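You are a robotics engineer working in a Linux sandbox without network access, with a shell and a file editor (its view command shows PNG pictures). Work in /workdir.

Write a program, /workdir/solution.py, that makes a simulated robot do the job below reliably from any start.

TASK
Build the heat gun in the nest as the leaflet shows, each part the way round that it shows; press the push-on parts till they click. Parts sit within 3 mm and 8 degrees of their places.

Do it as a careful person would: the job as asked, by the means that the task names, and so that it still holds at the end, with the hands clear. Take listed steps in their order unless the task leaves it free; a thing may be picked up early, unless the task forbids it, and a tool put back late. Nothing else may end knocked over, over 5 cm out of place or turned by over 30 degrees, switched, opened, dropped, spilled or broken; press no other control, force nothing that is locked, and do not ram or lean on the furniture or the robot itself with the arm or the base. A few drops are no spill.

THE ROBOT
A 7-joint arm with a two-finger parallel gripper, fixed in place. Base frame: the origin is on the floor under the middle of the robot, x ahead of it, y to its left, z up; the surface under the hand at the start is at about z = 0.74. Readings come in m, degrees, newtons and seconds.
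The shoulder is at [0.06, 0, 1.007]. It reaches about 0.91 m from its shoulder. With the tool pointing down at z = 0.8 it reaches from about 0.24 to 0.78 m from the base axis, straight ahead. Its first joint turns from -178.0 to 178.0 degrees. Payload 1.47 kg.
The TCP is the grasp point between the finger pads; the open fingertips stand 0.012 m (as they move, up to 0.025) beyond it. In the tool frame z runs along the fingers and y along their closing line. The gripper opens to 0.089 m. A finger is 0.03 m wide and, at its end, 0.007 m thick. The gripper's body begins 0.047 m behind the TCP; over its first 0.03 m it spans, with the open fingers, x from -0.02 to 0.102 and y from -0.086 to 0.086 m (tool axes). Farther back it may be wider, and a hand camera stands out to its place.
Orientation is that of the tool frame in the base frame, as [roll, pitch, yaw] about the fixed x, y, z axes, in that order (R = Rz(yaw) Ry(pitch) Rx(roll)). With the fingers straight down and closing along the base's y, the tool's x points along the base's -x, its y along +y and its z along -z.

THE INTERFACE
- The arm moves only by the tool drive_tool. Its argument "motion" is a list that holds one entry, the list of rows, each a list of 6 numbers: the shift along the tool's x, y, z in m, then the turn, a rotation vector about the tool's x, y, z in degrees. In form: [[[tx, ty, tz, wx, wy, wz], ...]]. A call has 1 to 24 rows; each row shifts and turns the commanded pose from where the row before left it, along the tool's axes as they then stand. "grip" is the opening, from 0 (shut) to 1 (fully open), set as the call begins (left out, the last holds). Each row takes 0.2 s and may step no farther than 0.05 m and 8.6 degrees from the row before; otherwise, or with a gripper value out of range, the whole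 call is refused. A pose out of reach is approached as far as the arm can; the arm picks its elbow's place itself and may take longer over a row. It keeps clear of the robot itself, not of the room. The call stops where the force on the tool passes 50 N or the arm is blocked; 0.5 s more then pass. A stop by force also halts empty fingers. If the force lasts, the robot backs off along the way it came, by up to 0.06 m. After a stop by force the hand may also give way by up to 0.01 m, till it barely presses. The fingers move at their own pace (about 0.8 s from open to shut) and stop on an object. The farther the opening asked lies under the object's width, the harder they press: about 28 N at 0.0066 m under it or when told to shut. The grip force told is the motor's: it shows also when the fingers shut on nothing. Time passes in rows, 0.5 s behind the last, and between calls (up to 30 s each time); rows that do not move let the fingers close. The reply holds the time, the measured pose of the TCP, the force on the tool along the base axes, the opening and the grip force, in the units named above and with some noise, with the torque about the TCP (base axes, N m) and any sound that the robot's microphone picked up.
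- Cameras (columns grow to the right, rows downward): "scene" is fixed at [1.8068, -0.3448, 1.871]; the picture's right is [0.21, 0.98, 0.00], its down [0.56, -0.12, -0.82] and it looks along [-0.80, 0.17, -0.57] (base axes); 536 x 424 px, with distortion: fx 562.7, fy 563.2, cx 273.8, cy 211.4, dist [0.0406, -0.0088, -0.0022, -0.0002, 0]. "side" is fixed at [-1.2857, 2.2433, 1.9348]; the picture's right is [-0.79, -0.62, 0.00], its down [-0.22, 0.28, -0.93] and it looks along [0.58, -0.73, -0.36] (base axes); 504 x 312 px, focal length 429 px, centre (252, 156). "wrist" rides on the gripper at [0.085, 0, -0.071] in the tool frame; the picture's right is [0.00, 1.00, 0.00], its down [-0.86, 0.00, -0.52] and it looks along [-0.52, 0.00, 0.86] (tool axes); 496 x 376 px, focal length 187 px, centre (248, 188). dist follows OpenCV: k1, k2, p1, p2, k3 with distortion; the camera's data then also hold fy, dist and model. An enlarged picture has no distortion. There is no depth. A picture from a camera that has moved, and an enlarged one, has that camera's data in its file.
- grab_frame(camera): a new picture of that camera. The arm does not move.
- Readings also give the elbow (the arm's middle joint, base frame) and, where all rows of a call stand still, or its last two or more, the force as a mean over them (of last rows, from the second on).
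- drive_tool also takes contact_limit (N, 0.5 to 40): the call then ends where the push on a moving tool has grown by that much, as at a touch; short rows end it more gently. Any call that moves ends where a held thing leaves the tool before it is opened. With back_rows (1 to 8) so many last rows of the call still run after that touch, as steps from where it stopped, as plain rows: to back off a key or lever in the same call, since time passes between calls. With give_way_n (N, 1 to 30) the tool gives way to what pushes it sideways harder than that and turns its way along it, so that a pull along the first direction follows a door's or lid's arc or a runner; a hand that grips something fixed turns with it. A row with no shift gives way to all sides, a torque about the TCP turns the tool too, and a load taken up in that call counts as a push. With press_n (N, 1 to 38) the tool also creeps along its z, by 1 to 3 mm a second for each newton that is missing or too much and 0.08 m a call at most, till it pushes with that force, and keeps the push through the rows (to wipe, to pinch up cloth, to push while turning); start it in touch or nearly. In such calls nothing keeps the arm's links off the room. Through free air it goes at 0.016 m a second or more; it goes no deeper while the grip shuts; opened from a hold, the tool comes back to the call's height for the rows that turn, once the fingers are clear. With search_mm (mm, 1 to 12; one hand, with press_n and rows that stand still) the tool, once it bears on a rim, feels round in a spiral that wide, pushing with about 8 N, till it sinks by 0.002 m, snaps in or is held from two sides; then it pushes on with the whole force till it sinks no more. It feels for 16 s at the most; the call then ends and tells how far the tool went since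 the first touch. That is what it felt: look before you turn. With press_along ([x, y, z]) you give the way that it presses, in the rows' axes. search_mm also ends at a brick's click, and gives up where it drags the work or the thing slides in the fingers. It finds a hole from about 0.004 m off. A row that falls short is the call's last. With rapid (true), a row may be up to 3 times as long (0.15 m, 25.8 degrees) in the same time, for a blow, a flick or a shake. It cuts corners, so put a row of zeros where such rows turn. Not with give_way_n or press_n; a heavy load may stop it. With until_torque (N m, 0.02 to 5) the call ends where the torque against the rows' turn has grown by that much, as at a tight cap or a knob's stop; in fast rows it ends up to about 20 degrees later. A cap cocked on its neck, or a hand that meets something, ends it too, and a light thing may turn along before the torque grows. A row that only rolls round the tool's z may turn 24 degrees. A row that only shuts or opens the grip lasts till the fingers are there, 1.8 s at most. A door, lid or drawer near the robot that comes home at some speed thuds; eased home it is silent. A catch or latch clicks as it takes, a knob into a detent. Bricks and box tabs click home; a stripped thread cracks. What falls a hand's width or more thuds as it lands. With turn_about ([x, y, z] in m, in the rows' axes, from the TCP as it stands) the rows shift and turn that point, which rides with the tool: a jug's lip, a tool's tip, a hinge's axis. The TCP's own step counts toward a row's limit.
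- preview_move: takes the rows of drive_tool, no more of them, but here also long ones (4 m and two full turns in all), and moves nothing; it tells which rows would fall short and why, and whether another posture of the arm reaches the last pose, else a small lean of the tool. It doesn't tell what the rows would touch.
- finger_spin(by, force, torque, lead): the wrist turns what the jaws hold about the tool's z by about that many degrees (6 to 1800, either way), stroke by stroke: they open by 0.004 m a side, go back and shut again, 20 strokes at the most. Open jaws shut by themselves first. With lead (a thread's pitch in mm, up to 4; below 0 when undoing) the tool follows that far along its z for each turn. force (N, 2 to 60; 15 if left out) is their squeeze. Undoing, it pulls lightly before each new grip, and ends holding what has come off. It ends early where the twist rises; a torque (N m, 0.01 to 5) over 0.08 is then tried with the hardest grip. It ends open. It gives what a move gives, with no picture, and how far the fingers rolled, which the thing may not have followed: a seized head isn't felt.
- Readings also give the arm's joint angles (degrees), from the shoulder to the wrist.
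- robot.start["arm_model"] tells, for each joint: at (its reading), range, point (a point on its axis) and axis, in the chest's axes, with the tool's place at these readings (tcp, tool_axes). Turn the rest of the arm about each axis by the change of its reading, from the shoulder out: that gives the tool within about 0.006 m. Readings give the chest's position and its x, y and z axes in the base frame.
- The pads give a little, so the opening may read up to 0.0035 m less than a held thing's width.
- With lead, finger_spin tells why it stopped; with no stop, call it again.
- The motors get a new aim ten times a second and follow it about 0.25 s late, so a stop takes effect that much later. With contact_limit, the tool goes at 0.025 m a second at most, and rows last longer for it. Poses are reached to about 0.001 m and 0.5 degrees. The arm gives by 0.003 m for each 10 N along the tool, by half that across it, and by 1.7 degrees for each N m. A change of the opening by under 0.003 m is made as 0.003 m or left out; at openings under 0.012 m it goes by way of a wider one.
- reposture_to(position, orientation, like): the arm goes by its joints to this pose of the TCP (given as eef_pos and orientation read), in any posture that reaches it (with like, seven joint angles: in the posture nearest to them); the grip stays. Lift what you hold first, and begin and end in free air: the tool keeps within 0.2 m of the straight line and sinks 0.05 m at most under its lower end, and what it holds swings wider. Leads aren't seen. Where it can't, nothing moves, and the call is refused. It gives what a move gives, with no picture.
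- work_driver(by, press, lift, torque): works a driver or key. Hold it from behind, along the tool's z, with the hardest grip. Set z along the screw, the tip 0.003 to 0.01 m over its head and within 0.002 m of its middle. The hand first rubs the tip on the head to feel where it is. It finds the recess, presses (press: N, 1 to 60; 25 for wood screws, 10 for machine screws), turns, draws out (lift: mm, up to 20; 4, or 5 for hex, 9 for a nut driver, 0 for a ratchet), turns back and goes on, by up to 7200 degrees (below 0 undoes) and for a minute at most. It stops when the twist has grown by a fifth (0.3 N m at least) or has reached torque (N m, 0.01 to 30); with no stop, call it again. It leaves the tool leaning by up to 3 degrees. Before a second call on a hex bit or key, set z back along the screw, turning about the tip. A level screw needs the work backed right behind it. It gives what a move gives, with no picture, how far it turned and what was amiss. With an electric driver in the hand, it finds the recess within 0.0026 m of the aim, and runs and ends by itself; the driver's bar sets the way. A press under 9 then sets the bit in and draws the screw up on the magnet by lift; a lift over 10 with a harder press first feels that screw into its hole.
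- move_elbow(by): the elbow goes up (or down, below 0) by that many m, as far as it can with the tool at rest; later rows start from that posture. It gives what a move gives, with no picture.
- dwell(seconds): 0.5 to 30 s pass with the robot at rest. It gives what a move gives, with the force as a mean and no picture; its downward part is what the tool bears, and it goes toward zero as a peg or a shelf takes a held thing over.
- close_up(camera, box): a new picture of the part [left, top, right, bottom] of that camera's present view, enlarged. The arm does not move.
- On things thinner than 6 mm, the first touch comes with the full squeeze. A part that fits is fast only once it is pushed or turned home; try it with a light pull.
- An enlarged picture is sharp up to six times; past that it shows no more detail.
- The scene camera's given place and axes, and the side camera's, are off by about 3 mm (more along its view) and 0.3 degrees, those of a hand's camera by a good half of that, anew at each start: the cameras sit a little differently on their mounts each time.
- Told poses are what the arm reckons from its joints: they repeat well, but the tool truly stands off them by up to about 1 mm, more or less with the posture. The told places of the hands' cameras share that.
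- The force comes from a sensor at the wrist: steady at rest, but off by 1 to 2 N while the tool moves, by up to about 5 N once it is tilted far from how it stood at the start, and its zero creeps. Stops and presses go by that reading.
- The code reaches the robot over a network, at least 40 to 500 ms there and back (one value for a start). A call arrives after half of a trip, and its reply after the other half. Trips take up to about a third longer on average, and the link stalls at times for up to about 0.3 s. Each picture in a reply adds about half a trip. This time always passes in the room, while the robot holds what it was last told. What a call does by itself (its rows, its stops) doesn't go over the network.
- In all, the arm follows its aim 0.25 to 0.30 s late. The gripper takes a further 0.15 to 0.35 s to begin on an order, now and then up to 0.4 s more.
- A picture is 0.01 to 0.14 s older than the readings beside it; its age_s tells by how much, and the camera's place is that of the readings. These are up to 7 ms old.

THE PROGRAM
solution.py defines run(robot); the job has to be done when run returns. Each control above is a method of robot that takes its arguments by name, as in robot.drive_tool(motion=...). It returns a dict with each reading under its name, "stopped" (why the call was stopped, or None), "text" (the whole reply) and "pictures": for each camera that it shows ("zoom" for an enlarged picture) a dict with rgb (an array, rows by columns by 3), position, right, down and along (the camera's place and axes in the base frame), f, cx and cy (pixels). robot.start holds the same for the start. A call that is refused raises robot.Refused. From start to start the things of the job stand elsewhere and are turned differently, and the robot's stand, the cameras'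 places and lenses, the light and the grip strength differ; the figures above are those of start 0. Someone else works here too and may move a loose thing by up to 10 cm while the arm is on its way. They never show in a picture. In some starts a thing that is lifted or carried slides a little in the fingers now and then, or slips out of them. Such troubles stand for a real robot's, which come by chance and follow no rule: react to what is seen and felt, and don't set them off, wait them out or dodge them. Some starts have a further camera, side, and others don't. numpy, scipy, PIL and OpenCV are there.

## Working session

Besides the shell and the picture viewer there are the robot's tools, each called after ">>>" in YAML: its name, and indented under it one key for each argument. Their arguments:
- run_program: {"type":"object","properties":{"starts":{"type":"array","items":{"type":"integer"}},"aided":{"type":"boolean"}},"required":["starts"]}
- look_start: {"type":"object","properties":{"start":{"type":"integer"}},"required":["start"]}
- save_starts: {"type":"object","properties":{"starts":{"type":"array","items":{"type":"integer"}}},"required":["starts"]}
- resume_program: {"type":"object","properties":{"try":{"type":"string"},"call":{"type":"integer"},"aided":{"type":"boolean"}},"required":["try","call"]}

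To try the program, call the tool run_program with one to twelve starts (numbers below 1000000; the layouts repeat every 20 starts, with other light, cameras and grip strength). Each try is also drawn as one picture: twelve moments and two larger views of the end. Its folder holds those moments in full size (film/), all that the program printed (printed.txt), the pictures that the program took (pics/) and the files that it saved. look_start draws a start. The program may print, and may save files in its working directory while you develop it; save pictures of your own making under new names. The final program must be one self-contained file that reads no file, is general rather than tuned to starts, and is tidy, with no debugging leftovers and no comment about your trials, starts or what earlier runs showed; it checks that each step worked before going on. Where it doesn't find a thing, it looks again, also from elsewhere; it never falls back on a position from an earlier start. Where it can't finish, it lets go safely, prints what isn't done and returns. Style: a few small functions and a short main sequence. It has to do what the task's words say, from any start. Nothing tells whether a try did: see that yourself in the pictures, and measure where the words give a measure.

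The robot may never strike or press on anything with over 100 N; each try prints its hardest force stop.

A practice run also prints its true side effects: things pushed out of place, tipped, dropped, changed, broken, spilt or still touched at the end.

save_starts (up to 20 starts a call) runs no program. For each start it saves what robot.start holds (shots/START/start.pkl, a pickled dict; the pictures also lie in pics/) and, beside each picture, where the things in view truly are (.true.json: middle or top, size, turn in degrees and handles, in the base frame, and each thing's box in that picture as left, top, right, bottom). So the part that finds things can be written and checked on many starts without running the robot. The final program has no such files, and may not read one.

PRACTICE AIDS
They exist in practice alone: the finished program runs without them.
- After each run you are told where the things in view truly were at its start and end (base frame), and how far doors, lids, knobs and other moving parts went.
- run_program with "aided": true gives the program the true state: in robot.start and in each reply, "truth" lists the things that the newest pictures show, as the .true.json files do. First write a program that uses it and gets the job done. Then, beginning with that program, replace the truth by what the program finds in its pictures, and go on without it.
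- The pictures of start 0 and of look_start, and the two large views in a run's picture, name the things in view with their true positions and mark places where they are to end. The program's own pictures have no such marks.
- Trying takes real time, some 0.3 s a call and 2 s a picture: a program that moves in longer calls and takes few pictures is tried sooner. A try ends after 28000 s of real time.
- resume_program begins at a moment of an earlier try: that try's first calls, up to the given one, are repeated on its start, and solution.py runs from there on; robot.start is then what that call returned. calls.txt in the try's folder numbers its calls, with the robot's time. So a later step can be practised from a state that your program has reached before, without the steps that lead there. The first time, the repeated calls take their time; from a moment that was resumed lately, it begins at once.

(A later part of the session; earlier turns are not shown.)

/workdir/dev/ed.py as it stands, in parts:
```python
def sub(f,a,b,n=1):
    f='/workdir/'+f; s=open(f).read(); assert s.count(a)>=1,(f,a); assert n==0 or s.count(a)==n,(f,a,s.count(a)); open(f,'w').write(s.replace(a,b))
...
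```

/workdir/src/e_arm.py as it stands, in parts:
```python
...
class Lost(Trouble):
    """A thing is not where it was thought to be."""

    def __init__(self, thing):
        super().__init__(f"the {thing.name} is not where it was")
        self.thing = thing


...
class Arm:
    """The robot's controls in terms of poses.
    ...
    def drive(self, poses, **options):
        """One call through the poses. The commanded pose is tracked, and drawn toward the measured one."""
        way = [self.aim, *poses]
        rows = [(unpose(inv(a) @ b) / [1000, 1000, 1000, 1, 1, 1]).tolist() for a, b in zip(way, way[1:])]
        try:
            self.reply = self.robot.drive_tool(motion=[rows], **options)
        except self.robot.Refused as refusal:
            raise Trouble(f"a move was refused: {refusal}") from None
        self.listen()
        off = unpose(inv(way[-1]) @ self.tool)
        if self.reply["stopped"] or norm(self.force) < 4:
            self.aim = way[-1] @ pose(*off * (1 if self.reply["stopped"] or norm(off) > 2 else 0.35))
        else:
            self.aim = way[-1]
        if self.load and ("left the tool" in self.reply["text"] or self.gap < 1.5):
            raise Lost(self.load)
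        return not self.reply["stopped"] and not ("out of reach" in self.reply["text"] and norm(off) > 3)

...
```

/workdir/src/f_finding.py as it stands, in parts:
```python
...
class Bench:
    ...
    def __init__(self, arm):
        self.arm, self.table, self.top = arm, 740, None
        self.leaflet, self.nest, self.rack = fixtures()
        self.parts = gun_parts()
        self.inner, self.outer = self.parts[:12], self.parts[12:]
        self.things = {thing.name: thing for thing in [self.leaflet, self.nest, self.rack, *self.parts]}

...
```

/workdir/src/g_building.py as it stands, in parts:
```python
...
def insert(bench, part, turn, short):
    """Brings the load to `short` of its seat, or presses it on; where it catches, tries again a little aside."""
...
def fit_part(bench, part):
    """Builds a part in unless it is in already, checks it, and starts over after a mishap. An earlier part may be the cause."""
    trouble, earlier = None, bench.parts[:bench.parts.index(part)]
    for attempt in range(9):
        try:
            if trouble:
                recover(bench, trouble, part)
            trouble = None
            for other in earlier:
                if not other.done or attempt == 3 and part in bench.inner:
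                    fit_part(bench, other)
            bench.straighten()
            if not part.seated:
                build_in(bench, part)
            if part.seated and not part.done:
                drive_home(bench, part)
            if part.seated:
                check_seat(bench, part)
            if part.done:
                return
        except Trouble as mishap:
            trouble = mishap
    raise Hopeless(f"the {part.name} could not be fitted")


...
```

>>> resume_program:
  try: "runs/049_start93"
  call: 634
  aided: true

```text
start 93: the program ran to its end; ended at 1323 s after 18 calls; force stops 0; side effects: none; picture: runs/053_start93/film.png
truly, at the start (base frame, m): lower housing half middle [0.441, -0.157, 0.758], turned -86.0 degrees; air grille middle [0.658, -0.349, 0.774], turned -4.0 degrees; vane ring middle [0.654, -0.392, 0.774], turned -7.0 degrees; heater cartridge middle [0.725, -0.338, 0.772], turned -11.0 degrees; fan motor middle [0.415, -0.45, 0.767], turned 169.0 degrees; ceramic cutout middle [0.369, 0.243, 0.754], turned -55.0 degrees; trigger switch middle [0.48, 0.225, 0.754], turned -125.0 degrees; speed board middle [0.509, 0.287, 0.754], turned -75.0 degrees; block capacitor middle [0.524, 0.356, 0.754], turned 115.0 degrees; mains inlet middle [0.438, 0.476, 0.755], turned -36.0 degrees; trigger middle [0.316, 0.142, 0.751], turned -66.0 degrees; fan wheel middle [0.518, -0.329, 0.748], turned 0.0 degrees; upper housing half middle [0.687, 0.431, 0.759], turned 83.0 degrees; heat shield middle [0.664, -0.282, 0.778], turned -95.0 degrees; spot nozzle middle [0.655, -0.149, 0.755], turned 120.0 degrees; grip pad middle [0.422, -0.312, 0.745], turned 3.0 degrees
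truly, at the end (base frame, m): lower housing half middle [0.494, 0.054, 0.783], turned -90.0 degrees; trigger middle [0.493, 0.053, 0.793], turned -101.0 degrees; upper housing half middle [0.494, 0.054, 0.813], turned -90.0 degrees; heat shield middle [0.565, -0.048, 0.793], turned 128.0 degrees; spot nozzle middle [0.565, -0.101, 0.792], turned 0.0 degrees; grip pad middle [0.422, -0.312, 0.745], turned 3.0 degrees; heat knob middle [0.565, 0.074, 0.83], turned 173.0 degrees; leaflet middle [0.85, 0.05, 0.873], turned -98.0 degrees
 [0.5648, 0.0739, 0.8479] [180.0, 0.1, 0.4] [2.1, 1.6, 30.0] [0.01, -0.07, 0.02] 0.0216 []
    begin [('upper housing half', [0.495, 0.055, 0.812], 0), ('heat knob', [0.565, 0.074, 0.831], 1)]
{'press_n': 38} [0.5646, 0.0739, 0.8477] [180.0, -0.3, 0.4] [2.2, 1.8, 41.5] [-0.08, 0.05, 0.01] 0.0216 ['heard: snap']
{'press_n': 1} [0.5648, 0.074, 0.8484] [179.7, 1.6, 0.3] [-1.0, -0.3, 5.2] [0.02, -0.01, 0.02] 0.0216 ['heard: pop']
    ('in grip', False) [('upper housing half', [0.495, 0.054, 0.813], 0), ('heat knob', [0.565, 0.074, 0.832], 1)]
{'grip': 0.2927927927927928} [0.5646, 0.0742, 0.8484] [179.6, 1.7, 0.3] [-0.2, 0.2, 0.4] [-0.03, -0.02, 0.01] 0.0264 []
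{} [0.5648, 0.0737, 0.8772] [179.6, 1.6, 0.4] [0.2, 0.0, 0.5] [0.0, 0.04, 0.0] 0.0264 []
    up [('upper housing half', [0.495, 0.054, 0.813], 0), ('heat knob', [0.565, 0.074, 0.832], 0)]
{'grip': 0} [0.5642, 0.0732, 0.8761] [-179.8, -0.1, 8.1] [-0.1, 0.0, 0.4] [0.0, -0.01, 0.01] 0.0 []
{'grip': 0.0} [0.5642, 0.0732, 0.876] [-179.8, -0.1, 8.0] [-0.1, 0.1, 0.5] [-0.01, 0.0, 0.01] 0.0 []
{'contact_limit': 5} [0.5646, 0.074, 0.8631] [-179.8, -0.1, 8.0] [-0.1, 0.0, 1.2] [0.01, -0.01, 0.01] 0.0 ["stopped in row 12: the force on the tool changed by as much as was asked; the commanded pose now lies on the row's line, as far along as the tool got"]
{'press_n': 20} [0.5637, 0.0736, 0.8626] [-180.0, -1.1, 8.0] [0.9, 0.0, 19.2] [0.05, -0.01, 0.01] 0.0 []
{'press_n': 30} [0.5635, 0.0736, 0.8616] [-179.8, -1.6, 8.0] [0.6, 1.3, 32.5] [0.04, 0.04, 0.0] 0.0 ['heard: snap']
{'press_n': 1} [0.5639, 0.0741, 0.8621] [179.9, -0.2, 8.0] [1.5, -0.2, 2.6] [0.02, -0.03, 0.01] 0.0 []
    ('tips', True) [('upper housing half', [0.494, 0.054, 0.813], 0), ('heat knob', [0.565, 0.074, 0.83], 0)]
{} [0.5637, 0.0736, 0.9015] [179.9, -0.2, 8.1] [0.1, -0.2, 0.5] [0.03, 0.01, 0.01] 0.0 []
{'grip': 0.990990990990991} [0.5637, 0.0731, 0.9012] [179.8, -0.1, 8.1] [0.0, 0.0, 0.2] [-0.01, 0.0, 0.01] 0.0876 []
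    ('end', True) [('upper housing half', [0.494, 0.054, 0.813], 0), ('heat knob', [0.565, 0.074, 0.83], 0)]
```

```bash
cd /workdir && python - <<'E'
import sys; sys.path.insert(0,'dev')
from ed import *
A='src/e_arm.py'; G='src/g_building.py'
sub(A,'''    def __init__(self, thing):
        super().__init__(f"the {thing.name} is not where it was")''','''    def __init__(self, thing, how="is not where it was"):
        super().__init__(f"the {thing.name} {how}")''')
sub(A,"            raise Lost(self.load)\n",'''            raise Lost(self.load, "has left the fingers")\n''')
sub(G,'''            trouble = mishap
''','''            print(f"Mishap with the {part.name}: {mishap}.")
            trouble = mishap
''')
E
cat src/a_geometry.py; sed -n 1,174p src/b_models.py; sed -n 212,260p src/b_models.py; tail -32 src/f_finding.py
```

```text
"""Builds the heat gun in its nest, step by step as the leaflet shows.

Things are found by fitting solid models to the edges in the wrist camera's pictures.
Lengths are in mm and angles in degrees; poses are 4x4 matrices in the base frame.
"""
from collections import namedtuple
from contextlib import suppress
from functools import lru_cache
from itertools import islice, product

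import cv2
import numpy as np
from scipy.optimize import linear_sum_assignment
from scipy.spatial import ConvexHull
from scipy.spatial.transform import Rotation

inv, norm = np.linalg.inv, np.linalg.norm
X, Y, Z = np.eye(3)


# ---------------------------------------------------------------- geometry

def pose(x=0, y=0, z=0, rx=0, ry=0, rz=0):
    """A pose from a shift and a rotation vector."""
    T = np.eye(4)
    T[:3, :3] = cv2.Rodrigues(np.radians(np.array([rx, ry, rz], float)))[0]
    T[:3, 3] = x, y, z
    return T


def unpose(T):
    return np.r_[T[:3, 3], Rotation.from_matrix(T[:3, :3]).as_rotvec(degrees=True)]


def apply(T, points):
    return np.asarray(points, float) @ T[:3, :3].T + T[:3, 3]


def unit(v):
    return v / (norm(v, axis=-1, keepdims=True) + 1e-12)


def angle(a, b):
    return np.degrees(np.arctan2(norm(np.cross(a, b)), a @ b))


def bearing(v):
    return np.degrees(np.arctan2(v[1], v[0]))


def wrap(degrees):
    return (degrees + 180) % 360 - 180


def swing(a, b):
    """The least rotation that takes direction a to direction b."""
    axis = np.cross(a, b)
    return pose(0, 0, 0, *unit(axis if norm(axis) > 1e-6 else np.cross(a, [1, 2, 3])) * angle(a, b))


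def about(point, T):
    """The motion T, made about a point instead of the origin."""
    return pose(*point) @ T @ pose(*-point)


def grid(xs, ys, zs=(0,)):
    return np.stack(np.meshgrid(xs, ys, zs, indexing="ij"), -1).reshape(-1, 3).astype(float)


def box(x0, x1, y0, y1, z0, z1, bevel=0):
    """Corners of a box whose top edges are bevelled."""
    top = grid((x0 + bevel, x1 - bevel), (y0 + bevel, y1 - bevel), (z1,))
    return np.r_[grid((x0, x1), (y0, y1), (z0, z1 - bevel)), top]


def prism(outline, z0, z1):
    return np.array([(x, y, z) for x, y in outline for z in (z0, z1)], float)


def bar(section, x0, x1):
    return np.array([(x, y, z) for y, z in section for x in (x0, x1)], float)


def lathe(*profile, sides=32):
    """Points of a round solid about z, from (radius, z) pairs."""
    a = (np.arange(sides) + 0.5) * 2 * np.pi / sides
    return np.concatenate([np.c_[r * np.cos(a), r * np.sin(a), 0 * a + z] for r, z in profile])


def placed(T, *solids):
    return [apply(T, solid) for solid in solids]


def paired(*solids):
    """The solids and their mirror images across y = 0."""
    return [solid * [1, side, 1] for solid in solids for side in (1, -1)]


def hull_planes(hull):
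    return np.unique(hull.equations.round(5), axis=0)


def centroid(hull):
    inner = hull.points.mean(0)
    cones = hull.points[hull.simplices] - inner
    return inner + np.average(cones.sum(1) / 4, 0, np.abs(np.linalg.det(cones)))


def hull_edges(hull, step):
    """Points along a hull's edges, each with the edge's direction and the normals of its two faces."""
    n, edges = hull.equations[:, :3], []
    for i, k in np.argwhere(hull.neighbors > np.arange(len(n))[:, None]):
        j = hull.neighbors[i, k]
        if n[i] @ n[j] < 0.9999:
            a, b = hull.points[np.delete(hull.simplices[i], k)]
            count = max(1, int(norm(b - a) / step))
            edges += [(a + (b - a) * (m + 0.5) / count, unit(b - a), n[i], n[j]) for m in range(count)]
    return edges


class Shape:
    """A union of convex solids. Those given as `bulk` fill space, but their edges are not looked for."""

    def __init__(self, *solids, bulk=(), step=1.5):
        self.solids = [*solids, *bulk]
        hulls = [ConvexHull(points) for points in self.solids]
        self.faces = [hull_planes(hull) for hull in hulls]
        self.first = np.cumsum([0] + [len(p) for p in self.faces[:-1]])
        self.planes = np.concatenate(self.faces).astype(np.float32)
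        self.edges = np.array([e for hull in hulls[:len(solids)] for e in hull_edges(hull, step)])
        self.corners = np.concatenate(self.solids)
        self.centre = np.average([centroid(hull) for hull in hulls], 0, [hull.volume for hull in hulls])
        self.middle = (self.corners.min(0) + self.corners.max(0)) / 2
        self.radius = norm(self.corners - self.centre, axis=1).max()

    def hides(self, points, eye):
        """Which points this shape hides from the eye."""
        rays = unit(eye - points)
        hidden = norm(np.cross(self.centre - points, rays), axis=1) < self.radius
        gap = points[hidden].astype(np.float32) @ self.planes[:, :3].T + self.planes[:, 3] + 0.03
        rate = rays[hidden].astype(np.float32) @ self.planes[:, :3].T + 1e-9
        if len(gap):
            enter = np.maximum.reduceat(np.where(rate < 0, -gap / rate, 0), self.first, axis=1)
            leave = np.minimum.reduceat(np.where(rate > 0, -gap / rate, 1e9), self.first, axis=1)
            hidden[hidden] = (enter < leave).any(axis=1)
        return hidden

    def outline(self, eye):
        """Points and directions of the silhouettes and creases that face the eye."""
        p, t, n1, n2 = self.edges.transpose(1, 0, 2)
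        ray = unit(eye - p)
        a, b = (ray * n1).sum(1) > 0, (ray * n2).sum(1) > 0
        sharp = (n1 * n2).sum(1) < 0.87
        keep = ((a != b) | (a & sharp)) & (np.abs((ray * t).sum(1)) < 0.95)
        return p[keep], t[keep]


# ---------------------------------------------------------------- models
# The gun's frame: x runs along the barrel from its rear end, z = 0 is where the halves meet.

HANDLE = pose(96, rz=-15)
NEST_HEIGHT = 54
POCKETS = {"cutout": (0, -43.1, 24, 12), "switch": (-8, -69, 16, 26), "board": (0, -105.9, 26, 32),
           "capacitor": (0, -135.4, 26, 12), "inlet": (0, -157.3, 24, 17)}
TRIGGER_PIN = pose(9.46, -62)
MUZZLE_ROOM = Shape(box(215, 295, -45, 45, -NEST_HEIGHT, 0))


def finger_tip(gap):
    """How far the fingertips stand beyond the TCP at an opening."""
    return np.sqrt(55 ** 2 - (gap / 2 - 9) ** 2) - 30.1


def finger_solids(gap):
    plate = [(x * side, z) for x, z in [(13, 0), (16, -3), (16, -40)] for side in (1, -1)]
    solids = [box(-15, 15, 0, 2, -38.5, -1.5), np.array([(x, y, z) for x, z in plate for y in (2, 6.95)]),
              box(-8, 8, 6, 13.9, -45, -11.7)]
    links = bar([(1, -48), (7, -38), (15, -38), (40, -62), (40, -75), (1, -75)], -17, 17)
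    return paired(*placed(pose(0, gap / 2, finger_tip(gap)), *solids, links))


@lru_cache(maxsize=None)
def finger_shape(gap):
    solids = finger_solids(gap)
    return Shape(*solids[:6], bulk=solids[6:] + [box(-20, 20, -55, 55, -150, -47)])


def nest_shape():
    def post(half, length):
        return bar([(half, -42), (half, -15), (half + 4, -8), (half + 12, -8), (half + 12, -42)], -length / 2, length / 2)

    def cradle(half):
        return *paired(post(half, 18)), box(-9, 9, -half, half, -42, -29.5)
    return Shape(*placed(pose(29), *cradle(29.5)), *placed(pose(139), *cradle(29.5)), apply(pose(rz=90), post(0.5, 36)),
                 *placed(HANDLE @ pose(y=-159, rz=-90), *cradle(25.5)), box(94, 164.4, -157, -143, -42, -41.9),
                 box(-22, 183.6, -189.7, 54.7, -NEST_HEIGHT, -42, 1.5), step=2.5)


def lower_shape():
    ribs = [(0, 3.1, 21), (10.2, 13.1, 21), (48.5, 51.4, 6), (55, 58.1, 14.3), (84, 87.1, 14.3), (90.65, 93.6, 9),
            (102.7, 111.7, 18.5), (116.8, 120, 17.8)]
    barrel = paired(box(0, 174, 26, 29, -8, 0), box(171, 189, 17.8, 24.3, -1, -0.05), box(138.5, 154.5, 24, 26, -1, 7, 0.7),
                    *[box(x0, x1, r + 1, 27, -4, -0.05) for x0, x1, r in ribs])
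    handle = [box(-21, -18, -149, -33, -8, -0.05), box(18, 21, -149, -86.5, -8, -0.05), box(18, 21, -53.5, -24, -8, -0.05),
              box(-25, -18, -168.8, -148.9, -8, 0), box(18, 25, -168.8, -148.9, -8, 0),
              apply(TRIGGER_PIN, lathe((2.35, -13), (2.35, 4), (1, 7), sides=16))]
    for x, y, width, length in POCKETS.values():
        for w, d, turn in (width, length, 0), (width, length, 180), (0.7 * length, width, 90), (0.7 * length, width, -90):
            handle += placed(pose(x, y, rz=turn), box(-w / 2, w / 2, d / 2 + 0.6, d / 2 + 2.6, -16.5, -3, 0.7))
    shell = paired(bar([(26, -8), (29, -8), (23, -23), (20, -20)], 0, 174), bar([(20, -20), (23, -23), (8, -29), (0, -29), (0, -26)], 0, 174),
                   bar([(18, -1), (24, -1), (17, -17), (13, -13)], 171, 189), bar([(13, -13), (17, -17), (0, -24), (0, -18)], 171, 189))
    grip = [box(-20, 20, -150, -27, -21, -16.5), box(-25, 25, -168.8, -148.9, -29, -16.5), box(-21, -18, -168, -33, -17, -8),
            box(18, 21, -168, -24, -17, -12), box(16, 18, -129, -121, -8, 7), box(-18, -16, -129, -121, -8, 7)]
    return Shape(*barrel, *placed(HANDLE, *handle), bulk=shell + placed(HANDLE, *grip), step=2)


def upper_shape():
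    def arch(half, height, radius):
        a = np.linspace(0, np.pi / 2, 6)
        side = np.r_[[(half, 0)], np.c_[half - radius + radius * np.cos(a), height - radius + radius * np.sin(a)]]
        return np.r_[side, side * [-1, 1]]
    vents = [box(19.2 + 6 * i, 21.8 + 6 * i, -11, 11, 28, 29.1) for i in range(6)]
    handle = placed(HANDLE @ pose(rz=-90), bar(arch(21, 20.9, 13), 20, 150), bar([(25, 0), (25, 22), (18, 29), (-18, 29), (-25, 22), (-25, 0)], 148.9, 168.8),
                    box(64.85, 116.8, -3.06, 3.06, 15, 23.4))
    return Shape(bar(arch(29, 29, 21), 0.5, 7), bar(arch(29, 29, 21), 7, 173.6), bar(arch(24, 24, 23.9), 170, 188.5), *handle, *vents,
                 apply(pose(75.2), lathe((3.1, 28), (3.1, 36), (2.1, 37), sides=16)), box(106.2, 162, -6, 6, 28, 29.1), step=2)


def block(width, length, height, *marks):
    """A bevelled block with marks (x0, x1, y0, y1) on its top."""
    body = box(-width / 2, width / 2, -length / 2, length / 2, 0, height, 1)
    return body, *[box(*mark, height - 1, height + 0.1 + 0.02 * i) for i, mark in enumerate(marks)]


def disc(half, *radii):
    return Shape(lathe((24, -half), (25, 1 - half), (25, half - 1), (24, half)),
                 *[lathe((r, -half - 0.05 * i), (r, half + 0.05 * i)) for i, r in enumerate(radii, 1)])


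def rings(z, *radii):
    """Circles that show on a flat face at height z."""
    return [lathe((r, z - 0.05 * i), (r, z + 0.05 * i), sides=32 if r > 8 else 16) for i, r in enumerate(radii, 1)]


class Thing:
    """Something on the table: its shape, its main colour, and its pose once it has been found."""

    def __init__(self, name, colour, shape, rests=None, turns=1):
        self.name, self.colour, self.shape, self.turns = name, colour, shape, turns
        self.rests = rests or [grounded(shape, pose())]
        self.pose, self.origin, self.seat, self.seated, self.clicked = None, None, pose(), False, False

    @property
    def centre(self):
        return apply(self.pose, self.shape.centre)


ROUND = 24


class Part(Thing):
    """A part of the gun.

    seat: its place in the gun's frame. turns: how many turns about its z look alike (ROUND if all do).
    holds: where the fingers can pinch it. ups: its directions that can point up at rest, the usual one first.
    depth: how far it goes into or onto its seat. push: the way it is pushed on, if it is a push-on part.
    """

    def __init__(self, name, colour, shape, seat, holds, ups, depth, turns=1, push=None, base="lower half", two_faced=False):
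        super().__init__(name, colour, shape, [settled(shape, swing(up, Z)) for up in ups], turns)
        self.seat, self.holds, self.depth, self.push, self.base = seat, holds, depth, push, base
        self.large = shape.radius > 100
        self.alike = [pose(rz=360 * i / turns) @ pose(rx=flip) for i in range(turns) for flip in (0, 180)[:1 + two_faced]]

    @property
    def done(self):
        return self.seated and (self.push is None or self.clicked)


def grounded(shape, T):
    """The pose shifted so that the shape stands on z = 0, its centre over the origin."""
    return pose(*-apply(T, shape.centre)[:2], -apply(T, shape.corners)[:, 2].min()) @ T


def settled(shape, T):
    """The grounded pose in which a shape comes to rest when it is put down turned like T."""
    planes, up = hull_planes(ConvexHull(shape.corners)), T[2, :3]
    for _ in range(4):
        up = -unit(planes[np.argmax(planes[:, :3] @ up / (planes[:, :3] @ shape.centre + planes[:, 3])), :3])
    return grounded(shape, swing(T[:3, :3] @ up, Z) @ T)


def tipped(shape, rest, tilt):
    """Grounded poses, tilted off a rest, from which the shape surely falls back into it."""
    turns = [np.r_[0, 0, 0, tilt * axis] for axis in (X, Y, -X, -Y)[:4 if tilt else 1]]
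    return [grounded(shape, pose(*turn) @ rest) for turn in turns if angle(settled(shape, pose(*1.3 * turn) @ rest)[2, :3], rest[2, :3]) < 3]


def hold(width, frame, across, up):
    """A pinch along the frame's y, on faces that span the given ranges of its x and z."""
    return width, frame, grid(np.linspace(*across, 13), (0,), np.linspace(*up, 13))


def block_holds(width, length, height):
    return [hold(width, pose(rz=90), (-length / 2, length / 2), (1, height - 1)),
            hold(length, pose(), (-width / 2, width / 2), (1, height - 1))]


def round_hold(radius, z0, z1):
    return hold(2 * radius, pose(), (0, 0), (z0, z1))


def face_hold(thickness, middle, radius):
    width, frame, patch = hold(thickness, pose(z=middle, rx=90), (-radius, radius), (-radius, radius))
    return width, frame, patch[norm(patch, axis=1) < radius + 0.01]


def gun_parts():
    """The parts, in the leaflet's order."""
    def in_pocket(name, colour, height, *solids, turns=2, ups=(Z, X, Y, -Z)):
        x, y, width, length = POCKETS[name]
        return Part(name, colour, Shape(*solids), HANDLE @ pose(x, y, -16.5), block_holds(width, length, height), ups, 14, turns)

    every_way = Z, X, -X, Y, -Y, -Z
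    terminals = [(-2.5, 2.5, y - 1.5, y + 1.5) for y in (-7, 0, 7)]
    fins = [box(4.1 * i - 0.85, 4.1 * i + 0.85, -3, 14, 2, 28.5) for i in range(-2, 3)]
    blade = [(4.6, 4.5), (7.9, 7.3), (15.9, 7.3), (21.15, -22.6), (12.5, -23.1), (4.6, -22.6)]
    housing_holds = lambda z0, z1: [hold(42, HANDLE @ pose(rz=90), (-112, -88), (z0, z1)), hold(58, pose(), (35, 60), (z0, z1))]
    return [
               "air grille": pose(15.4, -26.2, 34, ry=90), "heat shield": pose(-73.7, -26.5, 37.9, ry=90)}


def fixtures():
    """The leaflet on its stand, the nest and the rack."""
    sheet = apply(pose(ry=30.5), box(0, 2, -213.3, 213.3, 0, 330))
    stand = np.r_[apply(pose(3), sheet), grid((210,), (-213, 213))]
    pegs = [box(x - 4.5, x + 4.5, y - 6.5, y + 6.5, 0, 22) for x, y in (*product((-39, 35.5), (26, 53)), *product((-66, -37.5), (-7, -46)))]
    slots = [box(x - 8, x + 8, -50, -2, 0, 20) for x in (15.4, 59.2)]
    return (Thing("leaflet", "paper", Shape(sheet, bulk=[stand], step=6)), Thing("nest", "brown", nest_shape()),
            Thing("rack", "brown", Shape(box(-80.4, 80.4, -64.7, 64.7, 0, 5.5, 1), bulk=pegs + slots, step=2.5)))
            sightings = (self.examine(part, spot, radius, was) for spot, radius in self.leads(part, [was, *hints]))
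            found = next((T for T in sightings if T is not None), None)
        finally:
            part.pose = was
        if found is None:
            raise Hopeless(f"the {part.name} is not to be found")
        centre = apply(found, part.shape.centre)
        flat = pose(*centre[:2], self.table) @ settled(part.shape, found)
        part.seated = norm(centre - part.centre) < 12 if part.seated else (part.push is None or part.clicked) and self.sits(part, found, 3)
        self.shift(part, flat if norm(apply(flat - found, part.shape.corners), axis=1).max() < 2.5 else found)

    def find_missing(self, attempt):
        wide, tiles = self.scan((0, 15, -8)[attempt])
        for thing in self.leaflet, self.nest, self.things["lower half"], self.things["upper half"]:
            if thing.pose is None:
                self.find_large(thing, wide, tiles)
        if self.rack.pose is None:
            self.find_rack(wide, tiles)
        if self.leaflet.pose is not None and self.nest.pose is not None:
            if np.allclose(self.arm.mount, pose()):
                self.calibrate()
            self.identify(self.spots(tiles, eager=attempt > 0), attempt)

    def survey(self):
        """Finds whatever is missing, looking again from other places if need be."""
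        for attempt in range(3):
            with suppress(Trouble):
                self.find_missing(attempt)
            missing = [name for name, thing in self.things.items() if thing.pose is None]
            if not missing:
                return
        raise Hopeless("not found: " + ", ".join(missing))
```

```bash
cd /workdir && cat src/c_vision.py
```

```text
# ---------------------------------------------------------------- vision

FLAT = (5, 5, 0, 0, 0, 5)
GROUND = pose(-500, -1000) @ np.diag([2, 2, 1, 1])
LEAST_SHARE = {"plain": 0.15, "paper": 0.35, "dark": 0.4, "green": 0.3, "blue": 0.05, "mixed": 0.2, "red": 0.4, "brown": 0.04, "yellow": 0.4}


def chroma(rgb):
    level = np.log(cv2.GaussianBlur(rgb.astype(np.float32), (0, 0), 1) + 4)
    return level[..., ::2] - level[..., 1:2]


def sample(image, uv, mode=cv2.INTER_LINEAR):
    """The image's values at a 2-D array of pixel positions."""
    return cv2.remap(image, uv.astype(np.float32), None, mode)


def camera_pose(picture):
    T = np.eye(4)
    T[:3] = np.transpose([picture["right"], picture["down"], picture["along"], np.multiply(picture["position"], 1000)])
    return pose(*unpose(T))


class View:
    """A wrist picture with its camera's pose, its edges, and the shapes and poses of the fingers and their load."""

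    def __init__(self, picture, mount, wood, fingers, *load):
        self.rgb, self.wood, self.fingers, self.load = picture["rgb"], wood, fingers, load
        self.f, self.centre = picture["f"], np.array([picture["cx"], picture["cy"]]) - 0.5
        self.camera = camera_pose(picture) @ mount
        image = cv2.GaussianBlur(self.rgb.astype(np.float32), (0, 0), 1.0)
        self.gx, self.gy = (cv2.Sobel(image, cv2.CV_32F, i, 1 - i, scale=1 / 8) for i in (1, 0))
        self.level = cv2.GaussianBlur(image, (0, 0), 2.0) + 25
        self.grain = float(np.median(norm((self.gx / self.level)[::4, ::4], axis=2))) + 0.001

    @property
    def eye(self):
        return self.camera[:3, 3]

    @property
    def projection(self):
        return np.c_[self.f * np.eye(3, 2), np.r_[self.centre, 1]] @ inv(self.camera)[:3]

    def project(self, points):
        q = apply(inv(self.camera), points)
        return self.f * q[..., :2] / np.maximum(q[..., 2:], 1) + self.centre

    def inside(self, uv, margin=3):
        return ((uv > margin) & (uv < np.array(self.rgb.shape[1::-1]) - margin)).all(-1)

    def tint(self, colour):
        """The pixels of a colour; "table" for the table's own (paler where it is overexposed), "plain" for other greys and whites."""
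        hue, brightness = chroma(self.rgb), np.minimum(self.rgb[..., 2:], 1.1 * np.percentile(self.rgb[..., 2], 85))
        red, blue = hue[..., 0] - self.wood[0] + 0.05, hue[..., 1] - self.wood[1] - 0.13
        wood = np.minimum((brightness + 4) * np.exp(np.insert(self.wood, 1, 0) - self.wood[1]) - 4, 254)
        table = norm(hue - chroma(wood), axis=2) < 0.05
        plain = ~table & (np.abs(red) < 0.2) & (np.abs(blue + 0.05) < 0.3)
        light = (self.level[..., 1] - 25) / np.percentile(self.rgb[..., 1], 90)
        smooth = norm(np.hypot(self.gx, self.gy) / self.level, axis=2) < 0.04 + 3 * self.grain
        masks = {"table": table & smooth & (light > 0.3), "plain": plain, "paper": plain, "mixed": ~table & (red < 0.2),
                 "dark": (light < np.where(table, 0.3, 0.55)) & (np.abs(red) < 0.35), "green": (red < -0.35) & (blue < -0.2),
                 "blue": blue > 0.25, "red": red > 0.45, "brown": red > 0.3, "yellow": (blue < -0.6) & (red > -0.05) & (red < 0.45)}
        return masks[colour].astype(np.float32)

    def silhouette(self, shape, T):
        mask = np.zeros(self.rgb.shape[:2], np.uint8)
        for solid in placed(T, *shape.solids):
            uv = np.clip(self.project(solid), -9000, 9000).round().astype(np.int32)
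            if (apply(inv(self.camera), solid)[:, 2] > 0).any():
                cv2.fillConvexPoly(mask, cv2.convexHull(uv), 1)
        return mask

    def seen(self, shape, T, others=(), most=900):
        """The shape's edge points that show in this picture, and their edges' normals there."""
        p, t = shape.outline(apply(inv(T), self.eye))
        p, t = apply(T, p), t @ T[:3, :3].T
        keep = np.flatnonzero(self.inside(self.project(p)))
        keep = keep[::len(keep) // most + 1]
        for other, U in [self.fingers, *[entry for entry in (*self.load, *others) if entry[0] is not shape], (shape, T)]:
            if len(keep):
                keep = keep[~other.hides(apply(inv(U), p[keep]), apply(inv(U), self.eye))]
        p, t = p[keep], t[keep]
        return p, unit(self.project(p + 0.1 * t) - self.project(p))[:, ::-1] * [1, -1]

    def shows(self, shape, T):
        return self.inside(self.project(apply(T, shape.edges[::9, 0]))).any()

    def edge_offsets(self, uv, normal, sigma):
        """How far along each normal the picture's nearest edge lies (pixels), and how sure that is."""
        steps = np.arange(-int(2.5 * sigma) - 2, int(2.5 * sigma) + 3.0)
        line = uv[:, None] + steps[:, None] * normal[:, None]
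        level = np.maximum(sample(self.level, uv[:, None]), 25)
        gx, gy = sample(self.gx, line) / level, sample(self.gy, line) / level
        nx, ny = normal[:, 0, None, None], normal[:, 1, None, None]
        g = np.maximum(norm(gx * nx + gy * ny, axis=2) - norm(gx * ny - gy * nx, axis=2), 0)
        left, mid, right = g[:, :-2], g[:, 1:-1], g[:, 2:]
        peak = (mid > left) & (mid >= right)
        at = steps[1:-1] + peak * 0.5 * (right - left) / np.maximum(2 * mid - left - right, 1e-9)
        w = peak * mid ** 2 / (mid ** 2 + (4 * self.grain) ** 2) * np.sqrt(mid / (mid + 0.03)) * np.exp(-0.5 * (at / sigma) ** 2)
        total = w.sum(1)
        return (w * at).sum(1) / (total + 1e-9), total / (total + 0.15)

    def edge_maps(self, spread):
        """For eight directions of the normal, how near a good edge each pixel is."""
        maps, size = [], 2 * int(spread) + 1
        table = cv2.GaussianBlur(cv2.medianBlur(self.tint("table"), 5), (0, 0), 1.5)
        gx, gy = self.gx / self.level, self.gy / self.level
        tx, ty = (cv2.Sobel(table, cv2.CV_32F, i, 1 - i, scale=1 / 8) for i in (1, 0))
        for a in np.arange(8) * np.pi / 8:
            g = np.maximum(norm(gx * np.cos(a) + gy * np.sin(a), axis=2) - 2 * norm(gx * np.sin(a) - gy * np.cos(a), axis=2), 0)
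            border = np.maximum(np.abs(tx * np.cos(a) + ty * np.sin(a)) - 2 * np.abs(tx * np.sin(a) - ty * np.cos(a)), 0)
            g = (g ** 2 / (g ** 2 + (4 * self.grain) ** 2 + 0.015 ** 2) + 3 * border).astype(np.float32)
            maps.append(cv2.blur(cv2.dilate(g, np.ones((size, size))), (size, size)))
        return np.array(maps)


def edge_equations(view, shape, T, reach, others, *frames):
    """Normal equations for small motions of the shape in the given frames, and how well each edge point is matched."""
    p, normal = view.seen(shape, T, others)
    if len(p) < 3:
        return np.zeros((6 * len(frames),) * 2), np.zeros(6 * len(frames)), np.zeros(len(p))
    q = apply(inv(view.camera), p)
    offset, weight = view.edge_offsets(view.project(p), normal, np.clip(reach * view.f / np.median(q[:, 2]), 0.8, 30))
    push = np.c_[normal, -(normal * q[:, :2]).sum(1) / q[:, 2]] @ view.camera[:3, :3].T
    J = np.hstack([np.c_[push @ F[:3, :3], np.radians(np.cross(p - F[:3, 3], push)) @ F[:3, :3]] for F in frames])
    weighted = J.T * weight / (0.3 + reach) ** 2
    return weighted @ J, weighted @ (offset * q[:, 2] / view.f), weight


def reaches(first):
    """Shrinking distances within which an edge is looked for."""
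    return [*np.geomspace(first, 0.15, 4 + int(2.5 * np.log(first / 0.15))), 0.15]


def fit(shape, T, views, slack=FLAT, reach=2, others=(), axes=np.eye(4)):
    """Moves the shape onto the edges in the views, by about `slack` along and about the axes. Gives the pose and a score."""
    stiffness, moved = (np.array(slack) + 1e-4) ** -2, np.zeros(6)
    for reach in reaches(reach):
        frame = pose(*apply(T, shape.centre), *unpose(axes)[3:])
        H, b, weights = np.diag(stiffness), -stiffness * moved, []
        for view in views:
            dH, db, weight = edge_equations(view, shape, T, reach, others, frame)
            depth = np.r_[0.008 * apply(inv(frame), view.eye), 0, 0, 0]
            trust = inv(np.eye(6) + dH @ (np.outer(depth, depth) + np.diag([0.1] * 3 + [5 / shape.radius] * 3) ** 2))
            H, b, weights = H + trust @ dH, b + trust @ db, np.r_[weights, weight]
        step = np.linalg.solve(H, b)
        T, moved = frame @ pose(*step) @ inv(frame) @ T, moved + step
    return T, weights.sum() / (len(weights) + 5)


def locate(shape, T, views, slack, loose, others, axes):
    """Like fit, but also tries poses within the `loose` slack. The farther off one lies, the better it has to suit the views."""
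    def merit(U, score):
        return score - 0.06 * norm(unpose(inv(frame) @ U @ inv(T) @ frame) / loose)

    frame, wide = pose(*apply(T, shape.centre), *unpose(axes)[3:]), np.eye(3)[np.array(loose[:3]) > 1.5]
    U, score = fit(shape, T, views, slack, 1.5, others, axes)
    best = merit(U, score) + 0.025, U, score
    for reach, shift in (2.5, 0 * X), (6, 0 * X), *[(1.5, shift) for shift in (*wide, *-wide)]:
        if best[2] < 0.62:
            U, score = fit(shape, pose(*axes[:3, :3] @ (0.6 * shift * loose[:3])) @ T, views, loose, reach, others, axes)
            best = max(best, (merit(U, score), U, score), key=lambda entry: entry[0])
    return best[1:]


def match(view, shape, T, others):
    """How much of the shape's edges the view bears out."""
    weights = edge_equations(view, shape, T, 0.2, others, T)[2]
    return weights.sum() / (len(weights) + 5)


def calibrate(shape, T, views, finger_views):
    """Finds how the camera truly sits on the hand, from views of one fixed thing and of the fingers."""
    stiffness, moved, mount = np.array([5, 5, 10, .05, .05, 5, 2, 2, 2, .2, .2, .2]) ** -2, np.zeros(12), pose()
    for reach in reaches(3) + [0.15] * 2:
        H, b = np.diag(stiffness), -stiffness * moved
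        for view in views:
            dH, db, _ = edge_equations(view, shape, T, reach, (), T, view.camera)
            H, b = H + dH, b + db
        for view in finger_views:
            dH, db, _ = edge_equations(view, *view.fingers, reach, (), view.camera)
            H[6:, 6:], b[6:] = H[6:, 6:] + dH, b[6:] + db
        step = np.linalg.solve(H, b)
        T, mount, moved = T @ pose(*step[:6]), mount @ pose(*-step[6:]), moved + step
        for view in views + finger_views:
            view.camera = view.camera @ pose(*-step[6:])
    return T, mount


def lying_poses(thing, rests, spot):
    """The thing on a surface point, in each of these rests and turned every way that looks different."""
    for rest in rests:
        upright = abs(rest[2, 2]) > 0.99
        step = 15 if upright and thing.turns == ROUND else min(7.5, 750 / thing.shape.radius)
        for yaw in np.arange(0, 360 / thing.turns if upright else 360, step):
            yield pose(*spot, rz=yaw) @ rest


def disc_grid(radius, pitch):
    shifts = grid(*[np.arange(-radius, radius + pitch, pitch)] * 2)
    return shifts[norm(shifts, axis=1) <= radius]


def matcher(thing, view, blur):
    """A function that tells, for a pose and each of some shifts, how well the view's edges and colours suit the thing."""
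    def merits(T, shifts):
        def values(image, points):
            x, y, z = apply(to_pixels, points).T.astype(np.float32)[:, :, None] + moves[:, None]
            return cv2.remap(image, x / z, y / z, cv2.INTER_NEAREST).sum(0)

        moves = (to_pixels[:, :3] @ shifts.T).astype(np.float32)
        p, normal = view.seen(thing.shape, T, most=250)
        p, normal = p[::len(p) // 70 + 1], normal[::len(p) // 70 + 1]
        bins = np.round(np.arctan2(normal[:, 1], normal[:, 0]) * 8 / np.pi).astype(int) % 8
        edges, colour = sum(values(maps[k], p[bins == k]) for k in set(bins)), values(tint, apply(T, inner)) / len(inner)
        return edges / (len(p) + 5) * np.minimum(1, 0.3 + 2.5 * colour) * (colour > 0.03)

    maps, tint, to_pixels = view.edge_maps(blur), view.tint(thing.colour), view.projection
    inner = np.concatenate([0.6 * s.mean(0) + 0.4 * s[::len(s) // 4] for s in thing.shape.solids])
    inner = inner[::len(inner) // 30 + 1]
    return merits


def best_shifts(merits, poses, shifts, count):
    """So many of the poses that suit best, each at its best shift, with their merits."""
    ranked = [(row.max(), pose(*shifts[row.argmax()]) @ T) for T in poses for row in [merits(T, shifts)]]
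    return [entry for entry in sorted(ranked, key=lambda entry: -entry[0])[:count] if entry[0] > 0]


def search(thing, view, poses, radius, others=()):
    """The best fit of a thing in a view, from any of these poses shifted by up to `radius`. Gives the pose and a score."""
    shape, pitch = thing.shape, max(1.5, min(7, thing.shape.radius / 20), radius / 40)
    merits = matcher(thing, view, 0.5 * pitch * view.f / norm(view.eye - poses[0][:3, 3]))
    fits = [fit(shape, T, [view], FLAT, 0.8 * pitch, others) for _, T in best_shifts(merits, poses, disc_grid(radius, pitch), 5)]
    for T, _ in sorted(fits, key=lambda found: found[1])[-1:]:
        fits.append(fit(shape, about(apply(T, shape.middle), pose(rz=180)) @ T, [view], FLAT, 0.8 * pitch, others))
    fits = [(T, score) for T, score in fits if colour_share(thing, T, view) > LEAST_SHARE[thing.colour]]
    return max(fits, key=lambda found: found[1], default=(None, 0))


def tumbled_poses(part, spot):
    """The part with its centre at a spot, turned every way that looks different; a housing half only leans."""
    step, ups = min(18, 1000 / part.shape.radius), [rest[2, :3] for rest in part.rests]
    for polar in np.arange(0, 30 if part.large else 91 if len(part.alike) > part.turns else 181, step):
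        count = 1 + int(360 / step * np.sin(np.radians(polar)) / part.turns)
        ups += [(pose(rz=360 * i / count / part.turns) @ pose(ry=polar))[:3, 2] for i in range(count)]
    return [pose(*spot, rz=yaw) @ swing(up, Z) @ pose(*-part.shape.centre) for up in ups for yaw in np.arange(0, 360, step / 1.2)]


def tumbled_guesses(part, views, spot, radius):
    """Likely poses of a part that lies any way round and at any height near a spot, from views from several sides."""
    pitch, found = max(2, radius / 22, part.shape.radius / 30), []
    matchers = [matcher(part, view, 0.65 * pitch * view.f / norm(view.eye - spot)) for view in views]
    for view, merits in zip(views, matchers):
        for _, T in best_shifts(merits, tumbled_poses(part, spot), disc_grid(radius + 10, pitch), 100):
            ray = np.arange(-40, 41, 2)[:, None] * unit(view.eye - apply(T, part.shape.centre))
            found += best_shifts(lambda *shifted: sum(merits(*shifted) for merits in matchers), [T], ray, 1)
    return [T for _, T in sorted(found, key=lambda entry: -entry[0])[:25]]


def edge_count(shape, T, views, others):
    return sum(len(view.seen(shape, T, others, most=9999)[0]) for view in views)


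def support(shape, T, score, views, others):
    """A fit's score, weighted by the number of edge points that it rests on."""
    return score and score * np.sqrt(edge_count(shape, T, views, others))


def fit_tumbled(part, views, guesses, others):
    """The best free fit from any of the guesses, or of that one turned over. What is mostly hidden scores low."""
    shape, turns = part.shape, Rotation.create_group("O").as_rotvec(degrees=True)
    for reach in max(2.5, shape.radius / 20), 1:
        fits = [fit(shape, T, views, (5, 5, 5, 12, 12, 12), reach, others) for T in guesses if T is not None]
        fits = [(T, score) for T, score in fits if score and max(colour_share(part, T, view) for view in views) > LEAST_SHARE[part.colour]]
        if not fits:
            return None, 0
        best, _ = max(fits, key=lambda entry: entry[1] * support(shape, *entry, views, others))
        guesses = [best] if part.large else [best @ about(shape.middle, pose(0, 0, 0, *turn)) for turn in turns]
    shown = edge_count(shape, best, views, others) / (edge_count(shape, best, views, ()) + 1)
    return best, np.median([match(view, shape, best, others) for view in views]) * min(1, 2 * shown)


def recognise(part, view, rests, spot, radius, others):
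    """Searches for a part in each of these rests, and takes the one that accounts for most edges."""
    found = [search(part, view, list(lying_poses(part, [rest], spot)), radius, others) for rest in rests]
    return max(found, key=lambda entry: support(part.shape, *entry, [view], others))


def colour_share(thing, T, view):
    """How much of the thing's silhouette has its main colour."""
    mask = view.silhouette(thing.shape, T) > view.silhouette(*view.fingers)
    return view.tint(thing.colour)[mask].sum() / (mask.sum() + 1)


def wood_colour(views):
    """The chroma of the table top: the commonest among the pale, warm pixels."""
    colours = np.concatenate([chroma(view.rgb)[::6, ::6][(view.rgb[::6, ::6, 1] > 90) & (view.rgb[::6, ::6, 0] < 250)] for view in views])
    colour = np.median(colours[colours[:, 0] > colours[:, 1] + 0.08], axis=0)
    for radius in 0.1, 0.05, 0.03:
        colour = np.median(colours[norm(colours - colour, axis=1) < radius], axis=0)
    return colour


def grown(mask, radius):
    """A mask of ground cells, widened by a radius, or narrowed if that is negative."""
    if radius < 0:
        return ~grown(~mask, -radius)
    return cv2.distanceTransform((~mask).astype(np.uint8), cv2.DIST_L2, 5) * GROUND[0, 0] <= radius


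def ground(views, level, known, colour=None):
    """The ground cells that any view shows, past the known things, in a colour or at all."""
    cells = False
    for view in views:
        hidden = sum(view.silhouette(*entry) for entry in [*known, view.fingers])
        rim = 2 * int(5 * view.f / (view.eye[2] - level)) + 3
        shown = (cv2.dilate(hidden, np.ones((rim, rim))) == 0) * (view.tint(colour) if colour else np.float32(1))
        to_pixels = (view.projection @ pose(z=level) @ GROUND)[:, [0, 1, 3]]
        cells |= cv2.warpPerspective(shown, to_pixels, (800, 1000), flags=cv2.INTER_LINEAR | cv2.WARP_INVERSE_MAP) > 0.7
    return cells


def table_top(views, level):
    """The ground cells within the table's outline."""
    bare = grown(grown(ground(views, level, [], "table"), -15), 15)
    return cv2.fillConvexPoly(np.zeros(bare.shape, np.uint8), cv2.convexHull(cv2.findNonZero(bare.astype(np.uint8))), 1) > 0


def unknown_cells(views, level, known):
    """The ground cells, amid the bare table, that something unknown covers in all views."""
    bare = grown(grown(ground(views, level, known, "table"), -6), 6)
    return grown(grown(bare, 70), -74) & ground(views, level, known) & ~bare


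def patches(cells, level):
    """The middles and radii of the solid patches among some ground cells, the largest first."""
    count, labels = cv2.connectedComponents(grown(grown(cells, -5), 5).astype(np.uint8))
    found = [apply(pose(z=level) @ GROUND, np.c_[np.argwhere(labels == i)[:, ::-1], np.zeros((labels == i).sum())]) for i in range(1, count)]
    return [(p.mean(0), norm(p - p.mean(0), axis=1).max()) for p in sorted(found, key=len, reverse=True) if len(p) > 25]
```

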